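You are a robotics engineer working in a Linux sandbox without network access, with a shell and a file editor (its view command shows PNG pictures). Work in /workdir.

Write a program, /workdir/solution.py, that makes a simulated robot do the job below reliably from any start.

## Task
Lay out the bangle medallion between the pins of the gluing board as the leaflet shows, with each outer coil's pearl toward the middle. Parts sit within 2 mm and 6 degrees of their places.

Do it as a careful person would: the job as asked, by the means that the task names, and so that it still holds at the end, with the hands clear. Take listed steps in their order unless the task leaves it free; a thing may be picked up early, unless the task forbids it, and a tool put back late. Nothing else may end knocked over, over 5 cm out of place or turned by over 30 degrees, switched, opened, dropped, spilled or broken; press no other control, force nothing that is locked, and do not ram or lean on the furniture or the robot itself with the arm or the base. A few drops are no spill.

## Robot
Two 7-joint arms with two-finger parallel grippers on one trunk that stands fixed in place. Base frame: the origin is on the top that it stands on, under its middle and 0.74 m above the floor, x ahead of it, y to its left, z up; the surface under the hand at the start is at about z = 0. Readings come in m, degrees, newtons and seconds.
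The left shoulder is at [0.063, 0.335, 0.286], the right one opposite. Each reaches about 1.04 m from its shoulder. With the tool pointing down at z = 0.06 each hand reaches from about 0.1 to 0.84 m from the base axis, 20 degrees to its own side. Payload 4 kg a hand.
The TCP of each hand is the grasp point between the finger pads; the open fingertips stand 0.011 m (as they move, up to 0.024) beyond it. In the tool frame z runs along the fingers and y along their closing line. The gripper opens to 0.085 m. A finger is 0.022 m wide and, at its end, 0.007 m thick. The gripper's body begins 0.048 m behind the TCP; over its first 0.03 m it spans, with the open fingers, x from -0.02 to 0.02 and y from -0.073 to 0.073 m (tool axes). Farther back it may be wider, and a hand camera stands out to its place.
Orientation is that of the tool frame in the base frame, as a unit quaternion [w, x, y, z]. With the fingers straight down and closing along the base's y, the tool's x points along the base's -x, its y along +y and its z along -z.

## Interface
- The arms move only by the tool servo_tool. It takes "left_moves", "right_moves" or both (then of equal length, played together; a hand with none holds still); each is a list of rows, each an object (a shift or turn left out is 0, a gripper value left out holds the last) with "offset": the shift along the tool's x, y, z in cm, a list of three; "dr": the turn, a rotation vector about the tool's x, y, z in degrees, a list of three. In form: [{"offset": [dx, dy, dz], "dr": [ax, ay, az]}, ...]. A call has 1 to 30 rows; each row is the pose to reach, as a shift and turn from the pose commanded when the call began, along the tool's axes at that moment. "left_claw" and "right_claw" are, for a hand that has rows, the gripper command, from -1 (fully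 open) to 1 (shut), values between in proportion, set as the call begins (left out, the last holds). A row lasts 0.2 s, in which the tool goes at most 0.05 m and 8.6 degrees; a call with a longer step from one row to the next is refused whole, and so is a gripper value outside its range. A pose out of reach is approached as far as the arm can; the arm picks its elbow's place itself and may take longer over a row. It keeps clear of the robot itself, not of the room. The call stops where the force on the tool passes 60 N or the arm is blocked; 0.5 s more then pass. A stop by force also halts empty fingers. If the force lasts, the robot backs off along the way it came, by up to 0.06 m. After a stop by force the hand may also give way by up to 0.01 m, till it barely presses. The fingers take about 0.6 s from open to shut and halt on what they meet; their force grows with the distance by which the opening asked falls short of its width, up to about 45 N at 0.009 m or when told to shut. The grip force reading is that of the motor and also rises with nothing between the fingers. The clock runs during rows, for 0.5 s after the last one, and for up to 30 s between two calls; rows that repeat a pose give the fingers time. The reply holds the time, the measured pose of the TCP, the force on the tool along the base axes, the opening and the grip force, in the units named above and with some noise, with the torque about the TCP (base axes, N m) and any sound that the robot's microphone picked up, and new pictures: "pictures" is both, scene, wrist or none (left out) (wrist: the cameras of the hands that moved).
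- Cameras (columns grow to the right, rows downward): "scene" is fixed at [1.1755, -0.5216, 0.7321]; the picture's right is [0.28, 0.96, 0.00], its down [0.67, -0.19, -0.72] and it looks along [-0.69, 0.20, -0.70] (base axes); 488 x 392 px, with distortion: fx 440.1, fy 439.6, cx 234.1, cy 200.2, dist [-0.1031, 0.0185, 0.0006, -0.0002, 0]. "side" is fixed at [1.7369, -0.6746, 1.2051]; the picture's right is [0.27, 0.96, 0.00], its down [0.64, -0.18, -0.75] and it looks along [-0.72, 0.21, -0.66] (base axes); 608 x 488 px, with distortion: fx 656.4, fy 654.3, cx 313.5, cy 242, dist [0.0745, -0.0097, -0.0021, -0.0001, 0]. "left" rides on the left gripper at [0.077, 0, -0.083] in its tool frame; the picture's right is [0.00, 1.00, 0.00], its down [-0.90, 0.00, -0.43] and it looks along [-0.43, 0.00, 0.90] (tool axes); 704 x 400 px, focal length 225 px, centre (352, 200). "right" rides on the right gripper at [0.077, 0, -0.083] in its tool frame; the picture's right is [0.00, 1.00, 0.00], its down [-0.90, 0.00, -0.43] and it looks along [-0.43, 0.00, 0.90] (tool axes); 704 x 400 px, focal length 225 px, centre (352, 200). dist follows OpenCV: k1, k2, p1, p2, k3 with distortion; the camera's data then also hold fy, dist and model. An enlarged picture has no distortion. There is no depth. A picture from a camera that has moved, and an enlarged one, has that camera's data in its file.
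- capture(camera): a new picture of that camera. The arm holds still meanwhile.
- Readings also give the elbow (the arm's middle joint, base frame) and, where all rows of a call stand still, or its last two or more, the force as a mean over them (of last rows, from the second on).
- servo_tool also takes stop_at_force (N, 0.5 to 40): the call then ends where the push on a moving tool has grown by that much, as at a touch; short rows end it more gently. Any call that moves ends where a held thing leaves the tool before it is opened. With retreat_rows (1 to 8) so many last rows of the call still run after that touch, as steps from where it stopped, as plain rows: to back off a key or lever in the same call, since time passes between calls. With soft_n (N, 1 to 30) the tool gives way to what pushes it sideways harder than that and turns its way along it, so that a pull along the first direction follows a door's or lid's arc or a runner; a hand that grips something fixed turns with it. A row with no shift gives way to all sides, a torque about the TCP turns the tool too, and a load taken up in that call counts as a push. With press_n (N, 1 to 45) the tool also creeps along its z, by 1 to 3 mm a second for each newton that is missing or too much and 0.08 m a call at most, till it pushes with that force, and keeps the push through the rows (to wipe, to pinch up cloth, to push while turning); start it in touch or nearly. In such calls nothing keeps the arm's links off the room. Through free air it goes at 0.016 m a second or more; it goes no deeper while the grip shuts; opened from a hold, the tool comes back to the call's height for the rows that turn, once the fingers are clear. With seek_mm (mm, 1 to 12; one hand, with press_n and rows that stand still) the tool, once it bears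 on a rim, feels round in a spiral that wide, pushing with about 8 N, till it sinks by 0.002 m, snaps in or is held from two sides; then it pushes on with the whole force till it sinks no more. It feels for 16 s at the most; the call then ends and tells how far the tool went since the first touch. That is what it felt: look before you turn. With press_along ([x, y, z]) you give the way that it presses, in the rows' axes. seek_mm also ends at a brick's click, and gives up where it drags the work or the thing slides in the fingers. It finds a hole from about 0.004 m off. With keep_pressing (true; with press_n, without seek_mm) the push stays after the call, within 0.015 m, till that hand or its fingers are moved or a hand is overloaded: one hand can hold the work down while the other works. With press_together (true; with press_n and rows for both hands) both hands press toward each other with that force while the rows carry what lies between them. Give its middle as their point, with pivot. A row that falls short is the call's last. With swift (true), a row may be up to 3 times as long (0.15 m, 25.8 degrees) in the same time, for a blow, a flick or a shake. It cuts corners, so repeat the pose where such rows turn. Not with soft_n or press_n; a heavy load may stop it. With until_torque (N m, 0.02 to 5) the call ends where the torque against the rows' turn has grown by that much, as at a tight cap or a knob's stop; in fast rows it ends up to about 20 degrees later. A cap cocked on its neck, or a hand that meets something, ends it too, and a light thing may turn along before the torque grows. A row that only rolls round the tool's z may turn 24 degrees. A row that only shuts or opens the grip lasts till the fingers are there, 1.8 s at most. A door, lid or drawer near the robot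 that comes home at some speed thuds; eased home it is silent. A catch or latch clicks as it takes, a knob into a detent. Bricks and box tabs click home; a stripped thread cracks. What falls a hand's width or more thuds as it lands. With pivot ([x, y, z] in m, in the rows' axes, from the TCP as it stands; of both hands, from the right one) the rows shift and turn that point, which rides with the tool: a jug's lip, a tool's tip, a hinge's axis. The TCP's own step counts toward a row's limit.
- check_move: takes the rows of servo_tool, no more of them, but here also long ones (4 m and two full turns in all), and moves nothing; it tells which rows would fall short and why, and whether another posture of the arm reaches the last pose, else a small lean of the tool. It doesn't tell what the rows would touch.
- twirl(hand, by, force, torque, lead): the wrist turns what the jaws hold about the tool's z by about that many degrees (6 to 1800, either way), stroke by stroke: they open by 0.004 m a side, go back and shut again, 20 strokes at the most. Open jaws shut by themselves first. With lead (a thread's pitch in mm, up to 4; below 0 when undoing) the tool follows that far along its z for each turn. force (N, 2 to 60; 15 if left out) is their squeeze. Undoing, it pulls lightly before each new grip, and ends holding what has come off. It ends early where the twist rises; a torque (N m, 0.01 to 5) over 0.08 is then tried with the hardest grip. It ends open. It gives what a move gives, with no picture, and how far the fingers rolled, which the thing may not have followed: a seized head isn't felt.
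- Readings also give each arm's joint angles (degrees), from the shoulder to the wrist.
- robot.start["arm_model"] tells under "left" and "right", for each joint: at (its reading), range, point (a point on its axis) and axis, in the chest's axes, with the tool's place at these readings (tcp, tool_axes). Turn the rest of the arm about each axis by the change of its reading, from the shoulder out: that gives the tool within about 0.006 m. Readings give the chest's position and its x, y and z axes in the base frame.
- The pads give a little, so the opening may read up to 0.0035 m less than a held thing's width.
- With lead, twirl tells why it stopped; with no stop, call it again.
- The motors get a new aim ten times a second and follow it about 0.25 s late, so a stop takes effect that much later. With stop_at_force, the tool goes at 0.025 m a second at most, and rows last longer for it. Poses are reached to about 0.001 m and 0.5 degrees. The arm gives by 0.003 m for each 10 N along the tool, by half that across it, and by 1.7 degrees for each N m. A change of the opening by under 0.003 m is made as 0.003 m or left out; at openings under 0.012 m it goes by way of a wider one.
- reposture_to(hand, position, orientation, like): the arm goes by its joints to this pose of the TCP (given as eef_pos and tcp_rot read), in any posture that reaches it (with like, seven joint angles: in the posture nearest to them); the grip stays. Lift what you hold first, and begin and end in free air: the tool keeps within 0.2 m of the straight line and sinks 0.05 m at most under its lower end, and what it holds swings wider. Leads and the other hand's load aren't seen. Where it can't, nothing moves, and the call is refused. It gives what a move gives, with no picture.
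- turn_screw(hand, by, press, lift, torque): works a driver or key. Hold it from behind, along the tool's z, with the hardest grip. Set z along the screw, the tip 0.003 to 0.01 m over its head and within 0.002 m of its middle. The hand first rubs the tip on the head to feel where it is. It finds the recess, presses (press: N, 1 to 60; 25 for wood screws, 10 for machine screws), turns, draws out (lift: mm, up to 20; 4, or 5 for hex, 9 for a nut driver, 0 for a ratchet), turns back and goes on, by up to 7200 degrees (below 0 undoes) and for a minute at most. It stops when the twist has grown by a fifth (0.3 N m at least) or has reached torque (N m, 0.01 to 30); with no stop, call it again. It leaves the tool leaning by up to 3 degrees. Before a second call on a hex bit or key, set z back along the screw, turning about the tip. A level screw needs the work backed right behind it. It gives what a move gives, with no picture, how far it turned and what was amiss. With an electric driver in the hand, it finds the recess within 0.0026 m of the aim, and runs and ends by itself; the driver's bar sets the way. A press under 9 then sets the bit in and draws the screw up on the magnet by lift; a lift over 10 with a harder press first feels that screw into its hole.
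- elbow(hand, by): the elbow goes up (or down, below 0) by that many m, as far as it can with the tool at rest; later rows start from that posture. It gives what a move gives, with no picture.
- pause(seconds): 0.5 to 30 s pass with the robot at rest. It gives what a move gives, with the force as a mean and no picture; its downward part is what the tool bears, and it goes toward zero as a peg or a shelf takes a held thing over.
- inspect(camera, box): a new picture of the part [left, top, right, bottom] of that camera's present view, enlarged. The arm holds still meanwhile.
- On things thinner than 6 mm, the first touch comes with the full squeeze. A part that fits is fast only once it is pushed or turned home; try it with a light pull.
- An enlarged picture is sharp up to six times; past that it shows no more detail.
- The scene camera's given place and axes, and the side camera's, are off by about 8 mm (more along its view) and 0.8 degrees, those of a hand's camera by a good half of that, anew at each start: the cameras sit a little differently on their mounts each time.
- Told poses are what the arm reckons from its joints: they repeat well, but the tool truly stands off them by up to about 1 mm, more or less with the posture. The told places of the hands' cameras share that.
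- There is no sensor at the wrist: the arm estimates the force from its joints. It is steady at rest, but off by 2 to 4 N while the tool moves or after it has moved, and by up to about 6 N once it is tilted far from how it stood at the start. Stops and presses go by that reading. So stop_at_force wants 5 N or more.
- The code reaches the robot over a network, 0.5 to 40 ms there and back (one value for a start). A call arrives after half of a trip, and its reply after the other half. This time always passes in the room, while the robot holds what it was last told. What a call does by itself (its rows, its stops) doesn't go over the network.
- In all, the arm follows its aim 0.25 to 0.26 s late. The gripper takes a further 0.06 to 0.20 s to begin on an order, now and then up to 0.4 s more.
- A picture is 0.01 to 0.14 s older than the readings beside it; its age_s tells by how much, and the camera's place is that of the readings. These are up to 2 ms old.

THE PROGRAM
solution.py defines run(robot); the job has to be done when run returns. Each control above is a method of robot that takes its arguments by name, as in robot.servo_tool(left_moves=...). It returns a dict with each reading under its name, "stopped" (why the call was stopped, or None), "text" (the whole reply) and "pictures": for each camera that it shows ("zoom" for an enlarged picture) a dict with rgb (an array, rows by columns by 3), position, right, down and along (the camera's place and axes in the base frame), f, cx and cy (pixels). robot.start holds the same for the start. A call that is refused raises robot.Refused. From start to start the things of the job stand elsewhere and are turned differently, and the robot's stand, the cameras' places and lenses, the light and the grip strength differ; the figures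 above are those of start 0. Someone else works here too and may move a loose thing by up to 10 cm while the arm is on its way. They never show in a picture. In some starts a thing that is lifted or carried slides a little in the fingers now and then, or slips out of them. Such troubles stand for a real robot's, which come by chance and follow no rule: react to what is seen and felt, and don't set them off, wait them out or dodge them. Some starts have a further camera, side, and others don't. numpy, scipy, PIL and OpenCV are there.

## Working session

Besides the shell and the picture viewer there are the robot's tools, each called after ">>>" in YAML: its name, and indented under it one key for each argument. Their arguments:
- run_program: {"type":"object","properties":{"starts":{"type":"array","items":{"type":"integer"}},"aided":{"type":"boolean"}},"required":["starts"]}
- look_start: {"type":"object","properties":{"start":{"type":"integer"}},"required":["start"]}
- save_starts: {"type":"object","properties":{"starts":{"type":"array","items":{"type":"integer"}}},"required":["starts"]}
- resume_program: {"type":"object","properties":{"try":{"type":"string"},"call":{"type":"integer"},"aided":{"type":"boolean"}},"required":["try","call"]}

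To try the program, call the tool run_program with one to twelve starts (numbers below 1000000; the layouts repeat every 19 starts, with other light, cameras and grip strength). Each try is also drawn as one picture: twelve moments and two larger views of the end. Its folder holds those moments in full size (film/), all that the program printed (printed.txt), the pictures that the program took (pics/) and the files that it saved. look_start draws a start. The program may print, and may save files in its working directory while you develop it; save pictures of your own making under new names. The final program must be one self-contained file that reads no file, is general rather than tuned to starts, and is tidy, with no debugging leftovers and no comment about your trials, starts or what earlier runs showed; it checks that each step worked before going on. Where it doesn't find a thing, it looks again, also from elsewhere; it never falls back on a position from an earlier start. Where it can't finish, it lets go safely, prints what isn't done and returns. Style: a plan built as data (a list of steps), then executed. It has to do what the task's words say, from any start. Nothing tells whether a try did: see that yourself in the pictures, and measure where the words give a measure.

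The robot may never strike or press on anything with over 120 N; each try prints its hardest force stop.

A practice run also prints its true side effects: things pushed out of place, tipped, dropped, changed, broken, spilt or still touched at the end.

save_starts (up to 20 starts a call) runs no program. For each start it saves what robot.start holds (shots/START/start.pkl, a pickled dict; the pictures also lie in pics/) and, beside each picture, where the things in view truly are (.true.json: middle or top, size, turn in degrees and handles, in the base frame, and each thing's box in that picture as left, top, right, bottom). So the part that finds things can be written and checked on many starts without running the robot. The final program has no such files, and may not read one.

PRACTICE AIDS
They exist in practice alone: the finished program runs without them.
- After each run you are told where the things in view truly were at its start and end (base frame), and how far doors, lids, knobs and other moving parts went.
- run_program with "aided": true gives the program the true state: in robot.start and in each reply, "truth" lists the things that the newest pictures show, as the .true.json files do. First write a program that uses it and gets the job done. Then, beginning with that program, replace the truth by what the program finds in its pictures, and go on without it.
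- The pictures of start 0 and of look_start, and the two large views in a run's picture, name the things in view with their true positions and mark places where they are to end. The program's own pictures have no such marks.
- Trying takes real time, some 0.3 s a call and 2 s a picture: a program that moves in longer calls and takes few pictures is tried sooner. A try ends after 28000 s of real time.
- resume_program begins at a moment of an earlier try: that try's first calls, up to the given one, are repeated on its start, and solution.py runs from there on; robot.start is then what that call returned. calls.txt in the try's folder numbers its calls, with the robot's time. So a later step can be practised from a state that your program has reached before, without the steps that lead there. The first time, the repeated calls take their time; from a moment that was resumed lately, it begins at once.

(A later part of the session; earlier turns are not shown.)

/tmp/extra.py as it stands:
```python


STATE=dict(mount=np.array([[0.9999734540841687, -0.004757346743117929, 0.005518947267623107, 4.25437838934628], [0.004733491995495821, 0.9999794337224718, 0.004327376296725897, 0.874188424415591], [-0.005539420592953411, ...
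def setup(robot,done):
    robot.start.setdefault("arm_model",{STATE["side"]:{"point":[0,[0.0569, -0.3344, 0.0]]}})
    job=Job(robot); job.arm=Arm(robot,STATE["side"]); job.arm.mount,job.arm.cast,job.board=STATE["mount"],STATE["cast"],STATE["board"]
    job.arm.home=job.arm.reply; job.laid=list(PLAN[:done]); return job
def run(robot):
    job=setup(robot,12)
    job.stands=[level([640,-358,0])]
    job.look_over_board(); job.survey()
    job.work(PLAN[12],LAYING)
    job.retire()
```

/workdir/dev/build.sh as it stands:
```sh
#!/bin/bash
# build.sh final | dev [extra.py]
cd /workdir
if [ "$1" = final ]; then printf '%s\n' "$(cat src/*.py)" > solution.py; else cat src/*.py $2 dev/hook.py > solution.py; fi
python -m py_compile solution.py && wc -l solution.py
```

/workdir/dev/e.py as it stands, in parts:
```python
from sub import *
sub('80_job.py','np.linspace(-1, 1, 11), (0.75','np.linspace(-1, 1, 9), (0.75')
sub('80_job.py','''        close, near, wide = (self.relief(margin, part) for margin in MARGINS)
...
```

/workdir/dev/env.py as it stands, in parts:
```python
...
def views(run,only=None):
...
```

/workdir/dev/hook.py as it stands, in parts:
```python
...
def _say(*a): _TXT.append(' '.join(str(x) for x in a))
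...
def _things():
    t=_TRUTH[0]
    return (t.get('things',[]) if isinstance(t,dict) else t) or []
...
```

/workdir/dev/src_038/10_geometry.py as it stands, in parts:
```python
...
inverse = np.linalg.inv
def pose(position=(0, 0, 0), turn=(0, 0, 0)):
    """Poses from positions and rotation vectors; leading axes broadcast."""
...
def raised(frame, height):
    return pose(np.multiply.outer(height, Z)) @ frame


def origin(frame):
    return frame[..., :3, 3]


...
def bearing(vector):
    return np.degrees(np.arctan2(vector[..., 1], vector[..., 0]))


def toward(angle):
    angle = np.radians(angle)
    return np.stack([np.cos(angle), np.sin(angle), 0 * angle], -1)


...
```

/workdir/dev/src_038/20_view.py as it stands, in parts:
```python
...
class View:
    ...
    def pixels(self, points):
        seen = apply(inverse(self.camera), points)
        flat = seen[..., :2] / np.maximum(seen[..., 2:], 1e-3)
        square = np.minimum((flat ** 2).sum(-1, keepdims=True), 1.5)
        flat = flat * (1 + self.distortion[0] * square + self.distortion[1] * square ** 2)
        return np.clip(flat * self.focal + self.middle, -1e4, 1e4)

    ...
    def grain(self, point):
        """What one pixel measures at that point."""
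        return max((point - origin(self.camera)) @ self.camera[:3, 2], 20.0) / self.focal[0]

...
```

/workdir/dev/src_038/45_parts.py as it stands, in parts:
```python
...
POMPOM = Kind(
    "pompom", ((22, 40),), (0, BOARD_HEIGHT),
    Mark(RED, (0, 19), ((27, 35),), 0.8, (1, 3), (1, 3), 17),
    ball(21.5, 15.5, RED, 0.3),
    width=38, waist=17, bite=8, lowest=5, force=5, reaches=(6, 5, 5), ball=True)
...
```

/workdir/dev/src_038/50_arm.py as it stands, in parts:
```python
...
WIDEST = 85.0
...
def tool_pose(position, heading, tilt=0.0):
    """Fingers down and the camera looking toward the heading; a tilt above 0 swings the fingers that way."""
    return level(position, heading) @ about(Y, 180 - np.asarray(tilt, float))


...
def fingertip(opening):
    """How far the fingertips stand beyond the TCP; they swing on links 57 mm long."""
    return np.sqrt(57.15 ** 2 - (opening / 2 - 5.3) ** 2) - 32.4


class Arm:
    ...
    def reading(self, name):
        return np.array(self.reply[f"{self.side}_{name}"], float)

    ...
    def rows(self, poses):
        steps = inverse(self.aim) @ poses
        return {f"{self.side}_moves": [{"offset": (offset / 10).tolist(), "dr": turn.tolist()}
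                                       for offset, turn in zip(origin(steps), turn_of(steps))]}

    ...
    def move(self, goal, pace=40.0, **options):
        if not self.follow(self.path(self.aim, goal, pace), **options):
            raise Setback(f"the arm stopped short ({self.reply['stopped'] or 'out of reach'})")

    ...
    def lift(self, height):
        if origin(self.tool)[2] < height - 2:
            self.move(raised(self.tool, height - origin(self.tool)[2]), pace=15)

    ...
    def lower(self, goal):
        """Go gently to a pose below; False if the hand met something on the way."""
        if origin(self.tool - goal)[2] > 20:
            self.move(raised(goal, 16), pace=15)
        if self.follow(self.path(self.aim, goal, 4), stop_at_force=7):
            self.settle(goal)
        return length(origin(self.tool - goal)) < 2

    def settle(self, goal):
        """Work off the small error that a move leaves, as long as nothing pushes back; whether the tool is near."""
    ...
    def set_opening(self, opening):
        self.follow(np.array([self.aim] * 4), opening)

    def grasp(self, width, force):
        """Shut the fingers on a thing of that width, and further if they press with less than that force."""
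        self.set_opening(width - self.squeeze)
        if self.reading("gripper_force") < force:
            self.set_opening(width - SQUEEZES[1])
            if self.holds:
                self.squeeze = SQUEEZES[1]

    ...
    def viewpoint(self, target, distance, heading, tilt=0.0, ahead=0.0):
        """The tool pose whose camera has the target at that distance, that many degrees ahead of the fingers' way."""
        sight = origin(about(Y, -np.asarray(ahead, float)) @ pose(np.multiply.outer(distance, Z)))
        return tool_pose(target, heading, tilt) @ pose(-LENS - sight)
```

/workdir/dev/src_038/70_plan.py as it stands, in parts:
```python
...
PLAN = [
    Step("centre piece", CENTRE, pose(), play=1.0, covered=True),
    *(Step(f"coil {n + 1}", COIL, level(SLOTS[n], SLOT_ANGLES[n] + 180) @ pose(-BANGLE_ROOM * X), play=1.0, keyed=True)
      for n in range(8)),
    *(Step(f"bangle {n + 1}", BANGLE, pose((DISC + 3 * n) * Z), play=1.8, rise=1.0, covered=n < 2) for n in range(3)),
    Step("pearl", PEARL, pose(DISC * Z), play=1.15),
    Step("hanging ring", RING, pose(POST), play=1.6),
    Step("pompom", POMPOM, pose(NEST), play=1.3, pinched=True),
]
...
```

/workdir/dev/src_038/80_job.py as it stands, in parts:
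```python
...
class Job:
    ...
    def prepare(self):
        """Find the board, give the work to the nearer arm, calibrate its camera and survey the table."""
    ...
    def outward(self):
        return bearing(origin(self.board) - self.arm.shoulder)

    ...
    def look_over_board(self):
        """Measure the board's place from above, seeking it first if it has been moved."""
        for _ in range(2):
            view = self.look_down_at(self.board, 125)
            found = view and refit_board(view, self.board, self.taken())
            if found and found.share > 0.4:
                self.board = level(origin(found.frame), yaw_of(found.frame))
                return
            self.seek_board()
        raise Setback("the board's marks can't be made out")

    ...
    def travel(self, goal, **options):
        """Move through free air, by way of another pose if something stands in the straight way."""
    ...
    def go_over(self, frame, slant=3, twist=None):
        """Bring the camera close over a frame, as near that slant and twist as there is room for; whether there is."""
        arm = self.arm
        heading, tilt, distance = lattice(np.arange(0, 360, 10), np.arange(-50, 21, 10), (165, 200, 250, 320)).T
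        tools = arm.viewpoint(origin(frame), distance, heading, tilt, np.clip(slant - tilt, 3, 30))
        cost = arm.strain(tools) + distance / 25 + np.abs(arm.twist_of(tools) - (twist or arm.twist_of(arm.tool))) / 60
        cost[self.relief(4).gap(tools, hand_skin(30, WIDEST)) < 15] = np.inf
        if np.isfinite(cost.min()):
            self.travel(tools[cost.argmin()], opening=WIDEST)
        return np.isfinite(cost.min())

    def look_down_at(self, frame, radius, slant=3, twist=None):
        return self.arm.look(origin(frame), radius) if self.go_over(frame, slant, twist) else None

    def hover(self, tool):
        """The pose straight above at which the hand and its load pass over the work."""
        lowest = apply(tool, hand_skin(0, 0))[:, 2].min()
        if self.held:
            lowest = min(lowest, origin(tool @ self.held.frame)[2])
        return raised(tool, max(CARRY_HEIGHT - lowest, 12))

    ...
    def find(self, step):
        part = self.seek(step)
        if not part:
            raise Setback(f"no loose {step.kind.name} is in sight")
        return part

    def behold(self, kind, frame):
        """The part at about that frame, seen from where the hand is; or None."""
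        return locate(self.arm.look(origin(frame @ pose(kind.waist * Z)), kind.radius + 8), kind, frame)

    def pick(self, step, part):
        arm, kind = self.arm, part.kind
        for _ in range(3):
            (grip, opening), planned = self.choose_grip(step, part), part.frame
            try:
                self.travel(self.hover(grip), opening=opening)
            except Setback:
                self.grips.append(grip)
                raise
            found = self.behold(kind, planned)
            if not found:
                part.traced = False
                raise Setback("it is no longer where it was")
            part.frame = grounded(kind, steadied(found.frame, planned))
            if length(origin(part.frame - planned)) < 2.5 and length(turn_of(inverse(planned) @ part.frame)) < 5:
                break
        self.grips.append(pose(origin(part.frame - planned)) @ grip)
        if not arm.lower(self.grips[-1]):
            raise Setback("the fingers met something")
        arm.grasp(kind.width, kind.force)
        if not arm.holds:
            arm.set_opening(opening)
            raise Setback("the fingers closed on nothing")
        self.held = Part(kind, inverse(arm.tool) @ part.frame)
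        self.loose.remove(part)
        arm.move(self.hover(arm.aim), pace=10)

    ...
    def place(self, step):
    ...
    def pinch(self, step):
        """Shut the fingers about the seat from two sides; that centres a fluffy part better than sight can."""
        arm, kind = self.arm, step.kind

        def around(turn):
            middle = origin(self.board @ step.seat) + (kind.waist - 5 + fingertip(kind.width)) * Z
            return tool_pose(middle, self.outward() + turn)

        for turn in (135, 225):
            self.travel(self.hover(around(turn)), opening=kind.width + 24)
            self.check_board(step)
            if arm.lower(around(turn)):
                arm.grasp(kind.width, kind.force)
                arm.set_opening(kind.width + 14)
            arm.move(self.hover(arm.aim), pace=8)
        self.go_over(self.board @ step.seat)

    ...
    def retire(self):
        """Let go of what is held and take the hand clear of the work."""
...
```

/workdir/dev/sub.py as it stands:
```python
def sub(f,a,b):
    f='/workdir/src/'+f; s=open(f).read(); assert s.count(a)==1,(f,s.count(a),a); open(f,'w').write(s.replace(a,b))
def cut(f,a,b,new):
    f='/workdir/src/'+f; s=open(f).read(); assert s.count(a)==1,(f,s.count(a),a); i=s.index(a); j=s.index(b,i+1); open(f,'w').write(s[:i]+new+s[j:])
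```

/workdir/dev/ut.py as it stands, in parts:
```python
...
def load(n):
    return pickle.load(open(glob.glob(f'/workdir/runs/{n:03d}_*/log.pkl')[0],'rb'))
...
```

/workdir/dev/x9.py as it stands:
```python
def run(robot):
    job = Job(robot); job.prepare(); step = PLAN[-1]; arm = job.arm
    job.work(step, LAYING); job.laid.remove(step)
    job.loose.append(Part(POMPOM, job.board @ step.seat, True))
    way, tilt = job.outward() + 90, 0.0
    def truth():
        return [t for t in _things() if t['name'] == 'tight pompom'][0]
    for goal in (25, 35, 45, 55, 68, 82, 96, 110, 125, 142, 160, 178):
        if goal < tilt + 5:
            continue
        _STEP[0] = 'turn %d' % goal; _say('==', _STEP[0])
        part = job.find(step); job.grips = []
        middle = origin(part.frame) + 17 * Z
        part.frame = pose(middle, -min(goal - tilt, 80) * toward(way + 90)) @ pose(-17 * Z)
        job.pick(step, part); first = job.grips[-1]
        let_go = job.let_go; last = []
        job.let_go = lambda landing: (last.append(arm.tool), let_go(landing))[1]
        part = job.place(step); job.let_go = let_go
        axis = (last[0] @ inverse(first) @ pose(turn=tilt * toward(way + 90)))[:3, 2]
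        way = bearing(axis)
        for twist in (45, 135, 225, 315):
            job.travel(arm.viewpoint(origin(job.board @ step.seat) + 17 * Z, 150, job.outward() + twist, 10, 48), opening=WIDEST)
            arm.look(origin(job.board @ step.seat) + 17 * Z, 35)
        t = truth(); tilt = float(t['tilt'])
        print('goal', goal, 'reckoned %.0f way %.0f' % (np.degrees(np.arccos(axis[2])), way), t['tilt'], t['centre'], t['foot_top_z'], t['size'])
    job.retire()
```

View /workdir/dev/a.png

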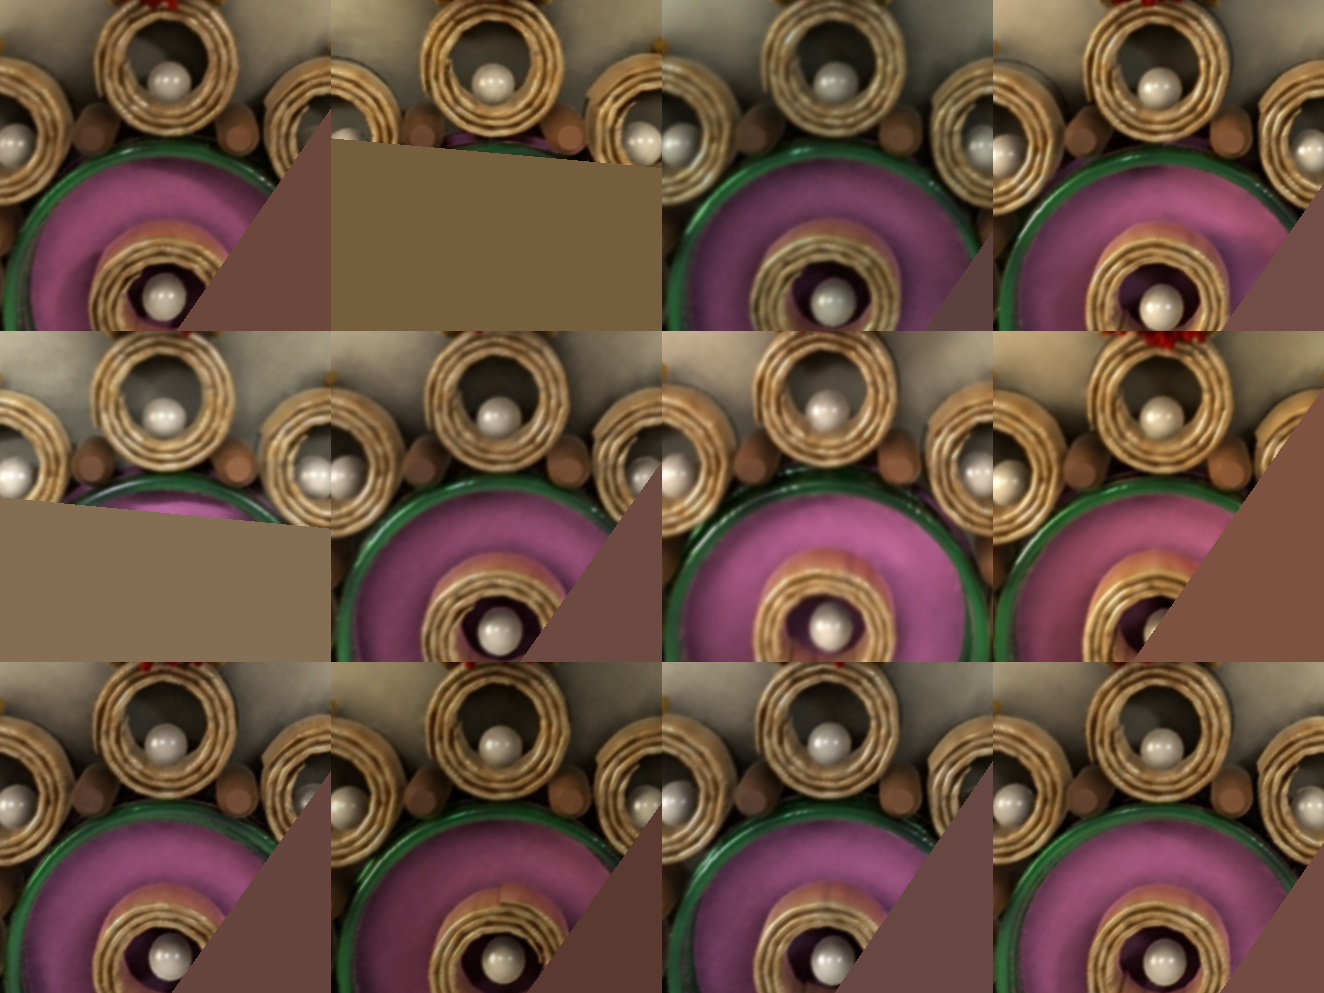

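```bash
cd /workdir/dev; cat > x10.py <<'EOF'


def run(robot):
    job = Job(robot); job.prepare(); step = PLAN[-1]; arm = job.arm
    part = job.find(step); job.pick(step, part); part = job.place(step)
    seat = job.board @ step.seat; rng = np.random.default_rng(1); rows = []
    top = arm.viewpoint(origin(seat), 165, job.outward() + 180, 0, 3)
    def see():
        job.travel(top, opening=WIDEST); arm.settle(top)
        f = job.behold(POMPOM, seat).frame
        return origin(f - seat), [t for t in _things() if t['name'] == 'tight pompom'][0]['yaw']
    before, yaw = see()
    for n in range(36):
        shut = (35, 38, 39.5)[n % 3]; turn = (135, 225, 180, 90)[n // 3 % 4]
        along, across = toward(job.outward() + turn + 90), toward(job.outward() + turn)
        d = -np.sign(before @ along) * rng.uniform(0.3, 1.3)
        tool = tool_pose(origin(seat) + d * along + (12 + fingertip(38)) * Z, job.outward() + turn)
        job.travel(job.hover(tool), opening=52)
        arm.lower(tool); arm.set_opening(shut); op, F, err = arm.opening, float(arm.reading('gripper_force')), origin(arm.tool - tool)
        arm.set_opening(52); arm.move(job.hover(arm.aim), pace=8)
        after, yaw2 = see()
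        rows.append([shut, turn, before @ along - d, after @ along - d, (after - before) @ across, err @ along, op, F, yaw2 - yaw, (yaw - bearing(along)) % 36])
        before, yaw = after, yaw2
    np.save('rows.npy', np.array(rows))
    job.retire()
EOF
./build.sh dev dev/x10.py
```

```text
1665 solution.py
```

>>> run_program:
  starts: [1,5]
  aided: true

```text
start 1: the program ran to its end; ended at 568 s after 481 calls; force stops 0; side effects: none; picture: runs/041_start1/film.png
truly, at the start (base frame, m): pink centre piece middle [0.471, -0.198, 0.006], turned -44.0 degrees; pearl coil middle [0.626, -0.338, 0.005], turned -53.0 degrees; pearl coil middle [0.658, -0.469, 0.005], turned 154.0 degrees; pearl coil middle [0.626, -0.521, 0.005], turned -130.0 degrees; pearl coil middle [0.735, -0.457, 0.005], turned -51.0 degrees; pearl coil middle [0.564, -0.565, 0.005], turned 78.0 degrees; pearl coil middle [0.624, -0.606, 0.005], turned -108.0 degrees; pearl coil middle [0.518, -0.627, 0.005], turned 147.0 degrees; pearl coil middle [0.682, -0.566, 0.005], turned 64.0 degrees; thin bangle middle [0.347, -0.234, 0.018], turned 138.0 degrees; thin bangle middle [0.281, -0.306, 0.018], turned 138.0 degrees; thin bangle middle [0.215, -0.379, 0.018], turned 138.0 degrees; hanging ring middle [0.387, -0.317, 0.004], turned 105.0 degrees; tight pompom middle [0.304, -0.405, 0.017], turned -93.0 degrees; medallion leaflet middle [0.223, -0.666, 0.133], turned 137.0 degrees; gluing board middle [0.497, -0.451, 0.016], turned 135.0 degrees
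truly, at the end (base frame, m): pink centre piece middle [0.471, -0.198, 0.006], turned -44.0 degrees; pearl coil middle [0.626, -0.338, 0.005], turned -53.0 degrees; pearl coil middle [0.658, -0.469, 0.005], turned 154.0 degrees; pearl coil middle [0.626, -0.521, 0.005], turned -130.0 degrees; pearl coil middle [0.735, -0.457, 0.005], turned -51.0 degrees; pearl coil middle [0.564, -0.565, 0.005], turned 78.0 degrees; pearl coil middle [0.624, -0.606, 0.005], turned -108.0 degrees; pearl coil middle [0.518, -0.627, 0.005], turned 147.0 degrees; pearl coil middle [0.682, -0.566, 0.005], turned 64.0 degrees; thin bangle middle [0.347, -0.234, 0.018], turned 138.0 degrees; thin bangle middle [0.281, -0.306, 0.018], turned 138.0 degrees; thin bangle middle [0.215, -0.379, 0.018], turned 138.0 degrees; loose pearl middle [0.468, -0.291, 0.017], turned 144.0 degrees; hanging ring middle [0.387, -0.317, 0.004], turned 105.0 degrees; tight pompom middle [0.556, -0.391, 0.035], turned -88.0 degrees; gluing board middle [0.497, -0.451, 0.016], turned 135.0 degrees
real 203 s, 56 pictures

start 5: the program ran to its end; ended at 552 s after 470 calls; force stops 0; side effects: none; picture: runs/041_start5/film.png
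truly, at the start (base frame, m): pink centre piece middle [0.302, 0.409, 0.006], turned -66.0 degrees; pearl coil middle [0.508, 0.624, 0.005], turned 48.0 degrees; pearl coil middle [0.589, 0.661, 0.005], turned -70.0 degrees; pearl coil middle [0.536, 0.574, 0.005], turned -34.0 degrees; pearl coil middle [0.621, 0.613, 0.005], turned 44.0 degrees; pearl coil middle [0.605, 0.52, 0.005], turned 162.0 degrees; pearl coil middle [0.744, 0.447, 0.005], turned -34.0 degrees; pearl coil middle [0.663, 0.323, 0.005], turned -156.0 degrees; pearl coil middle [0.709, 0.505, 0.005], turned 130.0 degrees; thin bangle middle [0.287, 0.283, 0.018], turned -132.0 degrees; thin bangle middle [0.359, 0.217, 0.018], turned -132.0 degrees; thin bangle middle [0.431, 0.151, 0.018], turned -132.0 degrees; loose pearl middle [0.432, 0.317, 0.017], turned -129.0 degrees; hanging ring middle [0.439, 0.595, 0.004], turned -53.0 degrees; tight pompom middle [0.537, 0.211, 0.017], turned -80.0 degrees; bangle rest middle [0.359, 0.217, 0.008], turned -132.0 degrees
truly, at the end (base frame, m): pink centre piece middle [0.302, 0.409, 0.006], turned -66.0 degrees; pearl coil middle [0.508, 0.624, 0.005], turned 48.0 degrees; pearl coil middle [0.589, 0.661, 0.005], turned -70.0 degrees; pearl coil middle [0.536, 0.574, 0.005], turned -34.0 degrees; pearl coil middle [0.621, 0.613, 0.005], turned 44.0 degrees; pearl coil middle [0.605, 0.52, 0.005], turned 162.0 degrees; pearl coil middle [0.744, 0.447, 0.005], turned -34.0 degrees; pearl coil middle [0.663, 0.323, 0.005], turned -156.0 degrees; pearl coil middle [0.709, 0.505, 0.005], turned 130.0 degrees; thin bangle middle [0.287, 0.283, 0.018], turned -132.0 degrees; thin bangle middle [0.359, 0.217, 0.018], turned -132.0 degrees; thin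 bangle middle [0.431, 0.151, 0.018], turned -132.0 degrees; loose pearl middle [0.432, 0.317, 0.017], turned -129.0 degrees; hanging ring middle [0.439, 0.595, 0.004], turned -53.0 degrees; tight pompom middle [0.462, 0.487, 0.035], turned -39.0 degrees; gluing board middle [0.522, 0.426, 0.016], turned -135.0 degrees
real 198 s, 56 pictures
```

```bash
cd /workdir; python3 - <<'EOF'
import numpy as np
np.set_printoptions(precision=1,suppress=True,linewidth=170)
print('shut turn before after lateral toolerr op F dyaw phase')
for s in (1,5):
    R=np.load(f'runs/041_start{s}/rows.npy'); R=R[np.lexsort((R[:,1],R[:,0]))]
    print(R)
    for sh in (35,38,39.5):
        A=R[R[:,0]==sh]; print(s,sh,'after rms %.2f lateral rms %.2f'%(np.sqrt((A[:,3]**2).mean()),np.sqrt((A[:,4]**2).mean())))
EOF
```

```text
shut turn before after lateral toolerr op F dyaw phase
[[ 35.   90.    1.4  -0.3   1.    0.2  39.7  11.3   1.   35.8]
 [ 35.   90.    2.    0.7   0.2   0.   39.7  10.3   0.   35.8]
 [ 35.   90.   -2.    0.2  -0.    0.   39.7  10.7   0.   34.8]
 [ 35.  135.   -1.5  -1.7   0.    0.3  39.3  10.    0.   28.8]
 [ 35.  135.   -1.9  -0.4  -0.3   0.3  39.3  10.5  -2.   29.8]
 [ 35.  135.    2.5   0.5  -0.7  -0.2  39.3  10.6  -2.   27.8]
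 [ 35.  180.    1.3   0.2   0.2   0.2  38.    6.7   0.   17.8]
 [ 35.  180.    0.5  -0.1  -0.2   0.1  38.    6.8   0.   18.8]
 [ 35.  180.   -0.9   1.1  -0.2  -0.3  38.9   8.1   0.   11.8]
 [ 35.  225.    1.5  -0.    0.2   0.   39.7  10.7   0.    7.8]
 [ 35.  225.    1.5  -0.3   0.1  -0.1  39.3   9.4   0.    8.8]
 [ 35.  225.   -1.4  -0.2   0.5   0.1  39.9  10.7   0.    2.8]
 [ 38.   90.   -1.7  -0.3  -0.7  -0.1  39.7   2.5   0.    0.8]
 [ 38.   90.    0.9   0.5  -0.1   0.3  39.9   3.4   1.   35.8]
 [ 38.   90.    2.2  -1.3   0.1  -0.3  39.7   2.5  -1.   34.8]
 [ 38.  135.   -2.2   0.3   0.2  -0.2  39.7   2.3  -1.   28.8]
 [ 38.  135.    1.4   0.4  -0.7   0.   39.3   1.9  -1.   27.8]
 [ 38.  135.   -1.8   0.8   0.9   0.1  39.3   1.4  -2.   25.8]
 [ 38.  180.   -1.7  -0.1   0.5  -0.1  38.4   0.1   0.   17.8]
 [ 38.  180.   -1.1  -0.2  -0.   -0.1  38.4   0.   -1.   18.8]
 [ 38.  180.    2.3   0.   -0.4  -0.1  38.4   0.9   4.   11.8]
 [ 38.  225.   -1.9  -0.3  -0.1  -0.2  39.3   2.2   1.    7.8]
 [ 38.  225.   -1.5   0.5   0.2   0.2  39.3   1.7   0.    8.8]
 [ 38.  225.    0.8   0.   -0.1   0.   39.7   2.7   0.    2.8]
 [ 39.5  90.    1.6  -0.1   0.7   0.4  39.7   0.2   2.    0.8]
 [ 39.5  90.   -1.5   0.8   0.2  -0.5  39.7   1.    0.    0.8]
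 [ 39.5  90.   -3.4   0.3  -0.7   0.3  39.9   0.    1.   33.8]
 [ 39.5 135.    2.    0.6  -0.6   0.1  39.9   0.1  -2.   27.8]
 [ 39.5 135.   -1.3   0.3   0.3   0.1  39.9   0.    0.   26.8]
 [ 39.5 135.    2.7   0.4  -1.1   0.4  39.3   0.1  -3.   23.8]
 [ 39.5 180.    1.4   0.9  -0.   -0.2  39.3   0.1   0.   17.8]
 [ 39.5 180.    1.4   1.    0.2   0.   39.3   0.1   0.   17.8]
 [ 39.5 180.   -1.3  -0.7  -0.2  -0.2  39.3   0.1   1.   15.8]
 [ 39.5 225.    1.    0.6   0.2   0.2  39.9   0.1   0.    8.8]
 [ 39.5 225.    1.6  -0.3  -0.2   0.   39.9   0.    1.    8.8]
 [ 39.5 225.   -1.7  -1.2  -0.2   0.   39.7   0.4   0.    2.8]]
1 35 after rms 0.68 lateral rms 0.41
1 38 after rms 0.53 lateral rms 0.42
1 39.5 after rms 0.69 lateral rms 0.48
[[ 35.   90.    1.2  -1.8   0.6  -0.2  38.9  10.4   2.   10.8]
 [ 35.   90.   -1.3   0.6  -0.3  -0.2  38.9  10.8   0.   22.8]
 [ 35.   90.    1.4   0.2  -0.7  -0.2  39.1  14.   -1.   25.8]
 [ 35.  135.    1.6  -1.8  -0.2  -0.3  39.1  11.5   0.    8.8]
 [ 35.  135.   -2.9  -2.4   0.2   0.1  38.9  10.8   1.    8.8]
 [ 35.  135.    3.2  -0.5   1.   -0.   38.    8.3   4.   13.8]
 [ 35.  180.   -1.3  -0.    0.   -0.2  39.6  13.7   0.   30.8]
 [ 35.  180.   -1.4  -0.3  -0.3  -0.6  39.6  15.5   1.    1.8]
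 [ 35.  180.    2.4   0.1   0.3  -0.1  39.6  13.    1.    5.8]
 [ 35.  225.    1.7  -0.4   0.    0.1  39.1  13.6  -1.   26.8]
 [ 35.  225.   -2.7  -0.3  -0.2  -0.1  39.6  16.5  -1.   31.8]
 [ 35.  225.   -2.    0.5   0.7   0.1  40.   15.9  -1.   35.8]
 [ 38.   90.   -3.1   0.5   0.1   0.3  38.9   1.    1.   12.8]
 [ 38.   90.    2.    0.4  -0.1   0.3  38.9   2.   -1.   22.8]
 [ 38.   90.   -1.8   1.2  -0.1   0.1  38.4   1.1  -3.   24.8]
 [ 38.  135.   -3.9   0.2  -0.   -0.   39.6   4.    0.    8.8]
 [ 38.  135.   -2.9  -0.1   0.5   0.4  39.1   2.5   0.    9.8]
 [ 38.  135.   -2.8  -0.7   0.4  -0.6  38.    0.    1.   17.8]
 [ 38.  180.    1.8   0.8   0.   -0.2  39.6   3.1  -1.   30.8]
 [ 38.  180.    0.8  -1.3   0.    0.2  39.6   3.5   0.    2.8]
 [ 38.  180.   -1.2  -0.2   0.   -0.2  39.6   2.7   1.    6.8]
 [ 38.  225.   -2.2  -0.4   1.3   0.2  38.9   2.8  -2.   25.8]
 [ 38.  225.    0.9   0.5   0.1  -0.   39.6   3.4   0.   30.8]
 [ 38.  225.    1.5  -0.4   0.1   0.   40.    4.1   0.   34.8]
 [ 39.5  90.    2.4   0.6   0.8   0.1  39.1   0.    4.   13.8]
 [ 39.5  90.   -1.7   0.2  -0.4  -0.3  39.1   0.    1.   21.8]
 [ 39.5  90.    3.4   0.6   0.3   0.1  39.1   0.    0.   21.8]
 [ 39.5 135.    1.9  -0.5  -0.5  -0.3  40.    0.    0.    8.8]
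 [ 39.5 135.    1.6   0.   -0.6   0.1  40.    0.2   4.    9.8]
 [ 39.5 135.    1.2   0.9  -0.2   0.3  40.    0.1  -1.   18.8]
 [ 39.5 180.    0.9  -0.6  -0.1  -0.6  40.    0.   -1.   29.8]
 [ 39.5 180.   -3.   -0.6  -0.7  -0.5  39.6   1.3   2.    2.8]
 [ 39.5 180.    1.1  -0.    0.1  -0.4  40.    0.1   0.    7.8]
 [ 39.5 225.    0.9  -0.1   0.2   0.1  39.1   0.1  -2.   23.8]
 [ 39.5 225.    0.8  -0.1   0.3   0.2  40.    0.1  -2.   30.8]
 [ 39.5 225.   -2.1  -0.1   0.1  -0.   40.    1.3  -2.   34.8]]
5 35 after rms 1.06 lateral rms 0.48
5 38 after rms 0.68 lateral rms 0.43
5 39.5 after rms 0.48 lateral rms 0.43
```

```bash
cd /workdir/dev; python3 - <<'EOF'
from sub import *
sub('80_job.py','''                arm.grasp(kind.width, kind.force)
                arm.set_opening(kind.width + 14)''','''                arm.set_opening(kind.width + 1)
                arm.set_opening(kind.width + 14)''')
sub('80_job.py','"""Shut the fingers about the seat from two sides; that centres a fluffy part better than sight can."""','"""Shut the fingers lightly about the seat from two sides; that centres a fluffy part better than sight can."""')
sub('70_plan.py','play=1.3, pinched=True','play=1.1, pinched=True')
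EOF
sed -i 's/part = job.place(step); job.let_go/part = job.place(replace(step, seat=raised(step.seat, 5))); job.let_go/' x9.py; ./build.sh dev dev/x9.py
```

```text
1668 solution.py
```

>>> run_program:
  starts: [1,5]
  aided: true

```text
start 1: the program ran to its end; ended at 452 s after 350 calls; force stops 0; side effects: md pompom is still touched; picture: runs/042_start1/film.png
truly, at the start (base frame, m): pink centre piece middle [0.471, -0.198, 0.006], turned -44.0 degrees; pearl coil middle [0.626, -0.338, 0.005], turned -53.0 degrees; pearl coil middle [0.658, -0.469, 0.005], turned 154.0 degrees; pearl coil middle [0.626, -0.521, 0.005], turned -130.0 degrees; pearl coil middle [0.735, -0.457, 0.005], turned -51.0 degrees; pearl coil middle [0.564, -0.565, 0.005], turned 78.0 degrees; pearl coil middle [0.624, -0.606, 0.005], turned -108.0 degrees; pearl coil middle [0.518, -0.627, 0.005], turned 147.0 degrees; pearl coil middle [0.682, -0.566, 0.005], turned 64.0 degrees; thin bangle middle [0.347, -0.234, 0.018], turned 138.0 degrees; thin bangle middle [0.281, -0.306, 0.018], turned 138.0 degrees; thin bangle middle [0.215, -0.379, 0.018], turned 138.0 degrees; hanging ring middle [0.387, -0.317, 0.004], turned 105.0 degrees; tight pompom middle [0.304, -0.405, 0.017], turned -93.0 degrees; medallion leaflet middle [0.223, -0.666, 0.133], turned 137.0 degrees; gluing board middle [0.497, -0.451, 0.016], turned 135.0 degrees
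truly, at the end (base frame, m): pink centre piece middle [0.471, -0.198, 0.006], turned -44.0 degrees; pearl coil middle [0.626, -0.332, 0.005], turned -53.0 degrees; pearl coil middle [0.658, -0.469, 0.005], turned 154.0 degrees; pearl coil middle [0.626, -0.521, 0.005], turned -130.0 degrees; pearl coil middle [0.735, -0.457, 0.005], turned -51.0 degrees; pearl coil middle [0.564, -0.565, 0.005], turned 78.0 degrees; pearl coil middle [0.624, -0.606, 0.005], turned -108.0 degrees; pearl coil middle [0.518, -0.627, 0.005], turned 147.0 degrees; pearl coil middle [0.682, -0.566, 0.005], turned 64.0 degrees; thin bangle middle [0.347, -0.234, 0.018], turned 138.0 degrees; thin bangle middle [0.281, -0.306, 0.018], turned 138.0 degrees; thin bangle middle [0.215, -0.379, 0.018], turned 138.0 degrees; loose pearl middle [0.468, -0.291, 0.017], turned 144.0 degrees; hanging ring middle [0.387, -0.317, 0.004], turned 105.0 degrees; tight pompom middle [0.538, -0.4, 0.043], turned 178.0 degrees; gluing board middle [0.497, -0.451, 0.016], turned 135.0 degrees
goal 25 reckoned 25 way 90 1 [0.556, -0.396, 0.035] [0.018, 0.052] [0.04, 0.038, 0.034]
goal 35 reckoned 35 way 91 8 [0.554, -0.397, 0.036] [0.016, 0.057] [0.04, 0.038, 0.034]
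goal 45 reckoned 45 way 99 54 [0.568, -0.387, 0.038] [0.006, 0.07] [0.04, 0.038, 0.034]
goal 68 reckoned 68 way 84 78 [0.561, -0.384, 0.037] [0.007, 0.067] [0.04, 0.038, 0.034]
goal 96 reckoned 95 way 85 101 [0.558, -0.384, 0.036] [0.007, 0.066] [0.04, 0.038, 0.034]
goal 110 reckoned 110 way 85 101 [0.557, -0.389, 0.036] [0.007, 0.066] [0.04, 0.038, 0.034]
goal 125 reckoned 125 way 93 0 [0.664, -0.374, 0.017] [0.0, 0.034] [0.04, 0.038, 0.034]
tep.seat) + 17 * Z, 150, job.outward() + twist, 10, 48), opening=WIDEST)
    ~~~~~~~~~~^^^^^^^^^^^^^^^^^^^^^^^^^^^^^^^^^^^^^^^^^^^^^^^^^^^^^^^^^^^^^^^^^^^^^^^^^^^^^^^^^^^^^^^^^^^^^^^^^^^^^^^^^^^
  File "solution.py", line 1102, in travel
    arm.sweep(stop, pace)
    ~~~~~~~~~^^^^^^^^^^^^
  File "solution.py", line 687, in sweep
    self.move(stage[-1], pace, **options)
    ~~~~~~~~~^^^^^^^^^^^^^^^^^^^^^^^^^^^^
  File "solution.py", line 681, in move
    raise Setback(f"the arm stopped short ({self.reply['stopped'] or 'out of reach'})")
<run_path>.Setback: the arm stopped short (out of reach)

real 232 s, 100 pictures

start 5: the program ran to its end; ended at 161 s after 129 calls; force stops 0; side effects: md pompom is still touched; picture: runs/042_start5/film.png
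truly, at the start (base frame, m): pink centre piece middle [0.302, 0.409, 0.006], turned -66.0 degrees; pearl coil middle [0.508, 0.624, 0.005], turned 48.0 degrees; pearl coil middle [0.589, 0.661, 0.005], turned -70.0 degrees; pearl coil middle [0.536, 0.574, 0.005], turned -34.0 degrees; pearl coil middle [0.621, 0.613, 0.005], turned 44.0 degrees; pearl coil middle [0.605, 0.52, 0.005], turned 162.0 degrees; pearl coil middle [0.744, 0.447, 0.005], turned -34.0 degrees; pearl coil middle [0.663, 0.323, 0.005], turned -156.0 degrees; pearl coil middle [0.709, 0.505, 0.005], turned 130.0 degrees; thin bangle middle [0.287, 0.283, 0.018], turned -132.0 degrees; thin bangle middle [0.359, 0.217, 0.018], turned -132.0 degrees; thin bangle middle [0.431, 0.151, 0.018], turned -132.0 degrees; loose pearl middle [0.432, 0.317, 0.017], turned -129.0 degrees; hanging ring middle [0.439, 0.595, 0.004], turned -53.0 degrees; tight pompom middle [0.537, 0.211, 0.017], turned -80.0 degrees; bangle rest middle [0.359, 0.217, 0.008], turned -132.0 degrees
truly, at the end (base frame, m): pink centre piece middle [0.302, 0.409, 0.006], turned -66.0 degrees; pearl coil middle [0.508, 0.624, 0.005], turned 48.0 degrees; pearl coil middle [0.589, 0.661, 0.005], turned -70.0 degrees; pearl coil middle [0.536, 0.574, 0.005], turned -34.0 degrees; pearl coil middle [0.621, 0.613, 0.005], turned 44.0 degrees; pearl coil middle [0.605, 0.52, 0.005], turned 162.0 degrees; pearl coil middle [0.744, 0.447, 0.005], turned -34.0 degrees; pearl coil middle [0.663, 0.323, 0.005], turned -156.0 degrees; pearl coil middle [0.709, 0.505, 0.005], turned 130.0 degrees; thin bangle middle [0.287, 0.283, 0.018], turned -132.0 degrees; thin bangle middle [0.359, 0.217, 0.018], turned -132.0 degrees; thin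 bangle middle [0.431, 0.151, 0.018], turned -132.0 degrees; loose pearl middle [0.432, 0.317, 0.017], turned -129.0 degrees; hanging ring middle [0.439, 0.595, 0.004], turned -53.0 degrees; tight pompom middle [0.465, 0.469, 0.04], turned -82.0 degrees; gluing board middle [0.522, 0.426, 0.016], turned -135.0 degrees
goal 25 reckoned 25 way 116 0 [0.465, 0.48, 0.035] [0.018, 0.052] [0.04, 0.038, 0.034]
tep.seat) + 17 * Z, 150, job.outward() + twist, 10, 48), opening=WIDEST)
    ~~~~~~~~~~^^^^^^^^^^^^^^^^^^^^^^^^^^^^^^^^^^^^^^^^^^^^^^^^^^^^^^^^^^^^^^^^^^^^^^^^^^^^^^^^^^^^^^^^^^^^^^^^^^^^^^^^^^^
  File "solution.py", line 1102, in travel
    arm.sweep(stop, pace)
    ~~~~~~~~~^^^^^^^^^^^^
  File "solution.py", line 687, in sweep
    self.move(stage[-1], pace, **options)
    ~~~~~~~~~^^^^^^^^^^^^^^^^^^^^^^^^^^^^
  File "solution.py", line 681, in move
    raise Setback(f"the arm stopped short ({self.reply['stopped'] or 'out of reach'})")
<run_path>.Setback: the arm stopped short (out of reach)

real 82 s, 37 pictures
```

```bash
cd /workdir; for r in 042_start5 042_start1; do grep -v "  board\|File\|~~\|\^^" runs/$r/trace.txt | tail -22 | head -14 | cut -c1-260; done; cd dev; python3 - <<'EOF'
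from env import *
V=views('042_start1',lambda n,e:e['tag'] in('run','look_down_at') and e['step'].startswith('turn'))
ims=[]
for v in V:
    if v is None: continue
    t=[t for t in v.e['truth'] if t['name']=='tight pompom']
    if not t: continue
    c=1000*np.array(t[0]['centre']); u=v.pixels(c[None])[0]; g=v.grain(c); M=np.array([[g/0.35,0,75-u[0]*g/0.35],[0,g/0.35,75-u[1]*g/0.35]])
    im=cv2.warpAffine(v.rgb,M,(150,150))[...,::-1].copy(); cv2.putText(im,'%s %s'%(v.tag[:3],t[0]['tilt']),(2,12),0,0.45,(255,255,255),1); ims.append(im)
while len(ims)%10: ims.append(0*ims[0])
cv2.imwrite('a.png',np.vstack([np.hstack(ims[i:i+10]) for i in range(0,len(ims),10)]))
EOF
```

```text
    locate pompom at [461.2 490.   25.8] yaw 4.3 lean 35.0 moved [ 0.4  0.2 -0.5] 0.0 share 0.90/65 TRUTH d[-3.8 10. ] z8
    lower True err [-0.3  0.1 -0.1] F [ 0.5 -0.7  1.1]
    picked op 38.0/10 [ 5.6  0.  30.9]
  view 34 check_board c118 t150 p[458.5 489.7  78.9] h-57 tw267 lean20 wr421 q [-44  36 -11 111 -23  36 -69] F [ 0.2  0.6 -1. ] op 38.0/10
  view 35 check_hold c119 t150 p[458.5 489.8  78.9] h-57 tw267 lean20 wr421 q [-44  36 -11 111 -23  36 -69] F [ 0.2  0.6 -1. ] op 38.0/10
    locate pompom at [468.6 474.   54.9] yaw 18.6 lean 58.4 moved [-0.1 -0.3 -0.4] -0.0 share 0.82/59 TRUTH d[ 5.6 -9. ] z23 tilt 35
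    locate pompom at [461.7 485.3  47.6] yaw 7.9 lean 0.2 moved [-0.1 -0.3 -0.4] -0.0 share 0.82/59 TRUTH d[-1.3  2.3] z16 tilt 35
    held [ 5.5 -0.3 31.4]
    lower True err [-0.   0.2  1.5] F [ 0.5 -0.1  7.5]
  view 36 check_hold c126 t155 p[458.2 491.1  56.5] h-57 tw267 lean20 wr417 q [-45  39 -12 112 -24  33 -66] F [ 0.5 -0.1  7.5] op 38.0/9
    locate pompom at [468.6 475.1  32.5] yaw 18.1 lean 58.4 moved [ 0.3 -0.1 -0.1] 0.0 share 0.81/58 TRUTH d[ 5.6 -8.9] z22 tilt 35
    locate pompom at [461.9 486.4  25.1] yaw 7.4 lean 0.4 moved [ 0.3 -0.1 -0.1] 0.0 share 0.81/58 TRUTH d[-1.1  2.4] z15 tilt 35
    held [ 5.2 -0.1 31.5]
    STOPPED None p[457.9 479.6  77.1] h-140 tw196 lean16 wr509 goal p[452.1 479.2  72.9] h-139 tw196 lean17 wr506 q [-37.  44. -20.  92.   9.  60. -26.] F [ 5.4  0.7 10.6]
    lower True err [-0.1  0.3  0.2] F [1.7 3.4 0.9]
    picked op 38.4/8 [13.  -0.7 29. ]
    elbow [ 303. -113.  552.] -> [ 337. -202.  575.] dt 1.7 tool moved [-0.3  0.  -0.8] None q [ 26.  46.   8. 108.  62.  47.  33.]
  view 97 check_board c340 t442 p[ 553.  -377.6   77.6] h-72 tw266 lean45 wr448 q [ 26  46   8 108  62  47  33] F [-6.3 -1.7  2.9] op 38.4/8
  view 98 check_hold c341 t442 p[ 553.1 -377.6   77.7] h-72 tw266 lean45 wr448 q [ 26  46   8 108  62  47  33] F [-6.3 -1.7  2.9] op 38.4/8
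    locate pompom at [ 562.7 -402.9   61.7] yaw 19.3 lean 83.2 moved [ 0.1 -0.1  0.1] -0.0 share 0.90/65 TRUTH d[  5.7 -14.9] z21 tilt 81
    locate pompom at [ 557.5 -388.4   48.1] yaw 15.5 lean 0.1 moved [ 0.1 -0.1  0.1] -0.0 share 0.90/65 TRUTH d[ 0.5 -0.4] z7 tilt 81
    held [12.9 -0.7 29.1]
    lower True err [ 0.  -0.5 -0.8] F [-4.6 -3.1  4.9]
  view 99 check_hold c347 t446 p[ 552.9 -379.5   52.4] h-73 tw266 lean46 wr449 q [ 26  50   8 107  64  45  30] F [-4.6 -3.1  4.9] op 38.4/8
    locate pompom at [ 562.3 -405.1   36.3] yaw 18.9 lean 83.5 moved [-0.  -0.2 -0.3] -0.0 share 0.90/65 TRUTH d[  5.3 -15.1] z20 tilt 81
    locate pompom at [ 557.1 -390.6   22.6] yaw 15.0 lean 0.1 moved [-0.  -0.2 -0.3] -0.0 share 0.90/65 TRUTH d[ 0.1 -0.6] z7 tilt 81
    held [13.  -0.8 29.4]
    STOPPED None p[ 529.9 -373.2   84.2] h-163 tw195 lean33 wr631 goal p[ 525.6 -371.9   72.8] h-163 tw195 lean33 wr628 q [ 4. 58.  6. 63.  6. 89. 15.] F [ 1.9  0.3 19.3]
```

View /workdir/dev/a.png

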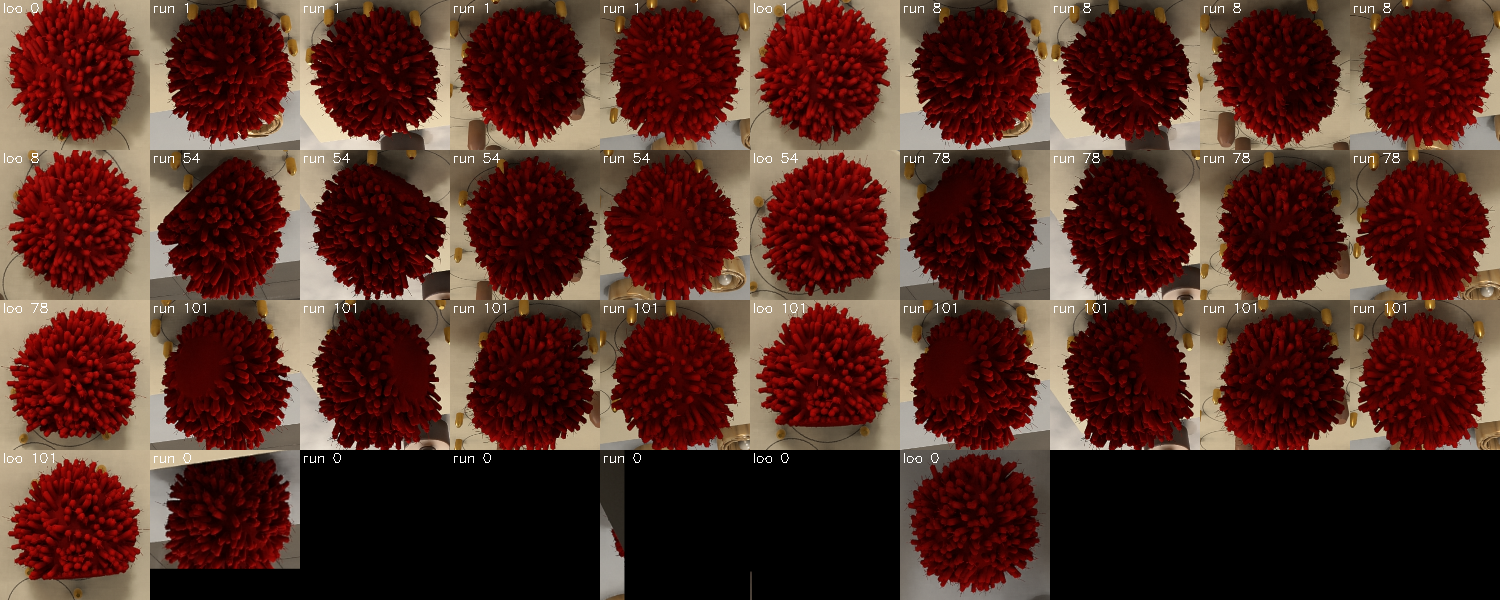

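```bash
cd /workdir/dev; python3 - <<'EOF'
from sub import *
sub('80_job.py','np.clip(slant - tilt, 3, 30))','np.clip(slant - tilt, 3, max(slant, 30)))')
EOF
cat > x9.py <<'EOF'


def run(robot):
    job = Job(robot); job.prepare(); step = PLAN[-1]; arm = job.arm
    job.loose = [p for p in job.loose]
    part = job.find(step); job.pick(step, part); part = job.place(step); arm.lift(95)
    way, tilt = job.outward() + int(abs(origin(arm.tool)[0]) * 1000) % 360, 0.0
    def truth():
        return [t for t in _things() if t['name'] == 'tight pompom'][0]
    for goal in (54, 78, 101, 125, 150, 178, None):
        _STEP[0] = 'turn %s' % goal; _say('==', _STEP[0])
        part = job.find(step); job.grips = []
        middle = origin(part.frame) + 17 * Z
        _STEP[0] = dict(middle=middle, way=way)
        for twist in (180, 270, 320, 40, 110):
            job.look_down_at(pose(middle), 30, 3 if twist == 180 else 48, twist)
        job.look_down_at(pose(middle), 30, 48, 180)
        _STEP[0] = 'x'
        t = truth(); tilt = float(t['tilt'])
        print('way %.0f' % way, t['tilt'], t['centre'])
        if goal is None: break
        part.frame = pose(middle, -np.clip(goal - tilt, -80, 80) * toward(way + 90)) @ pose(-17 * Z)
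        job.pick(step, part); first = job.grips[-1]
        let_go = job.let_go; last = []
        job.let_go = lambda landing: (last.append(arm.tool), let_go(landing))[1]
        part = job.place(replace(step, seat=raised(step.seat, 5))); job.let_go = let_go; arm.lift(95)
        axis = (last[0] @ inverse(first) @ pose(turn=tilt * toward(way + 90)))[:3, 2]
        way = bearing(axis)
    job.retire()
EOF
sed -i 's/for twist in (180, 270, 320, 40, 110):/for twist in (180, 225, 315, 45, 135):/; /job.look_down_at(pose(middle), 30, 48, 180)/d' x9.py; ./build.sh dev dev/x9.py
```

```text
1668 solution.py
```

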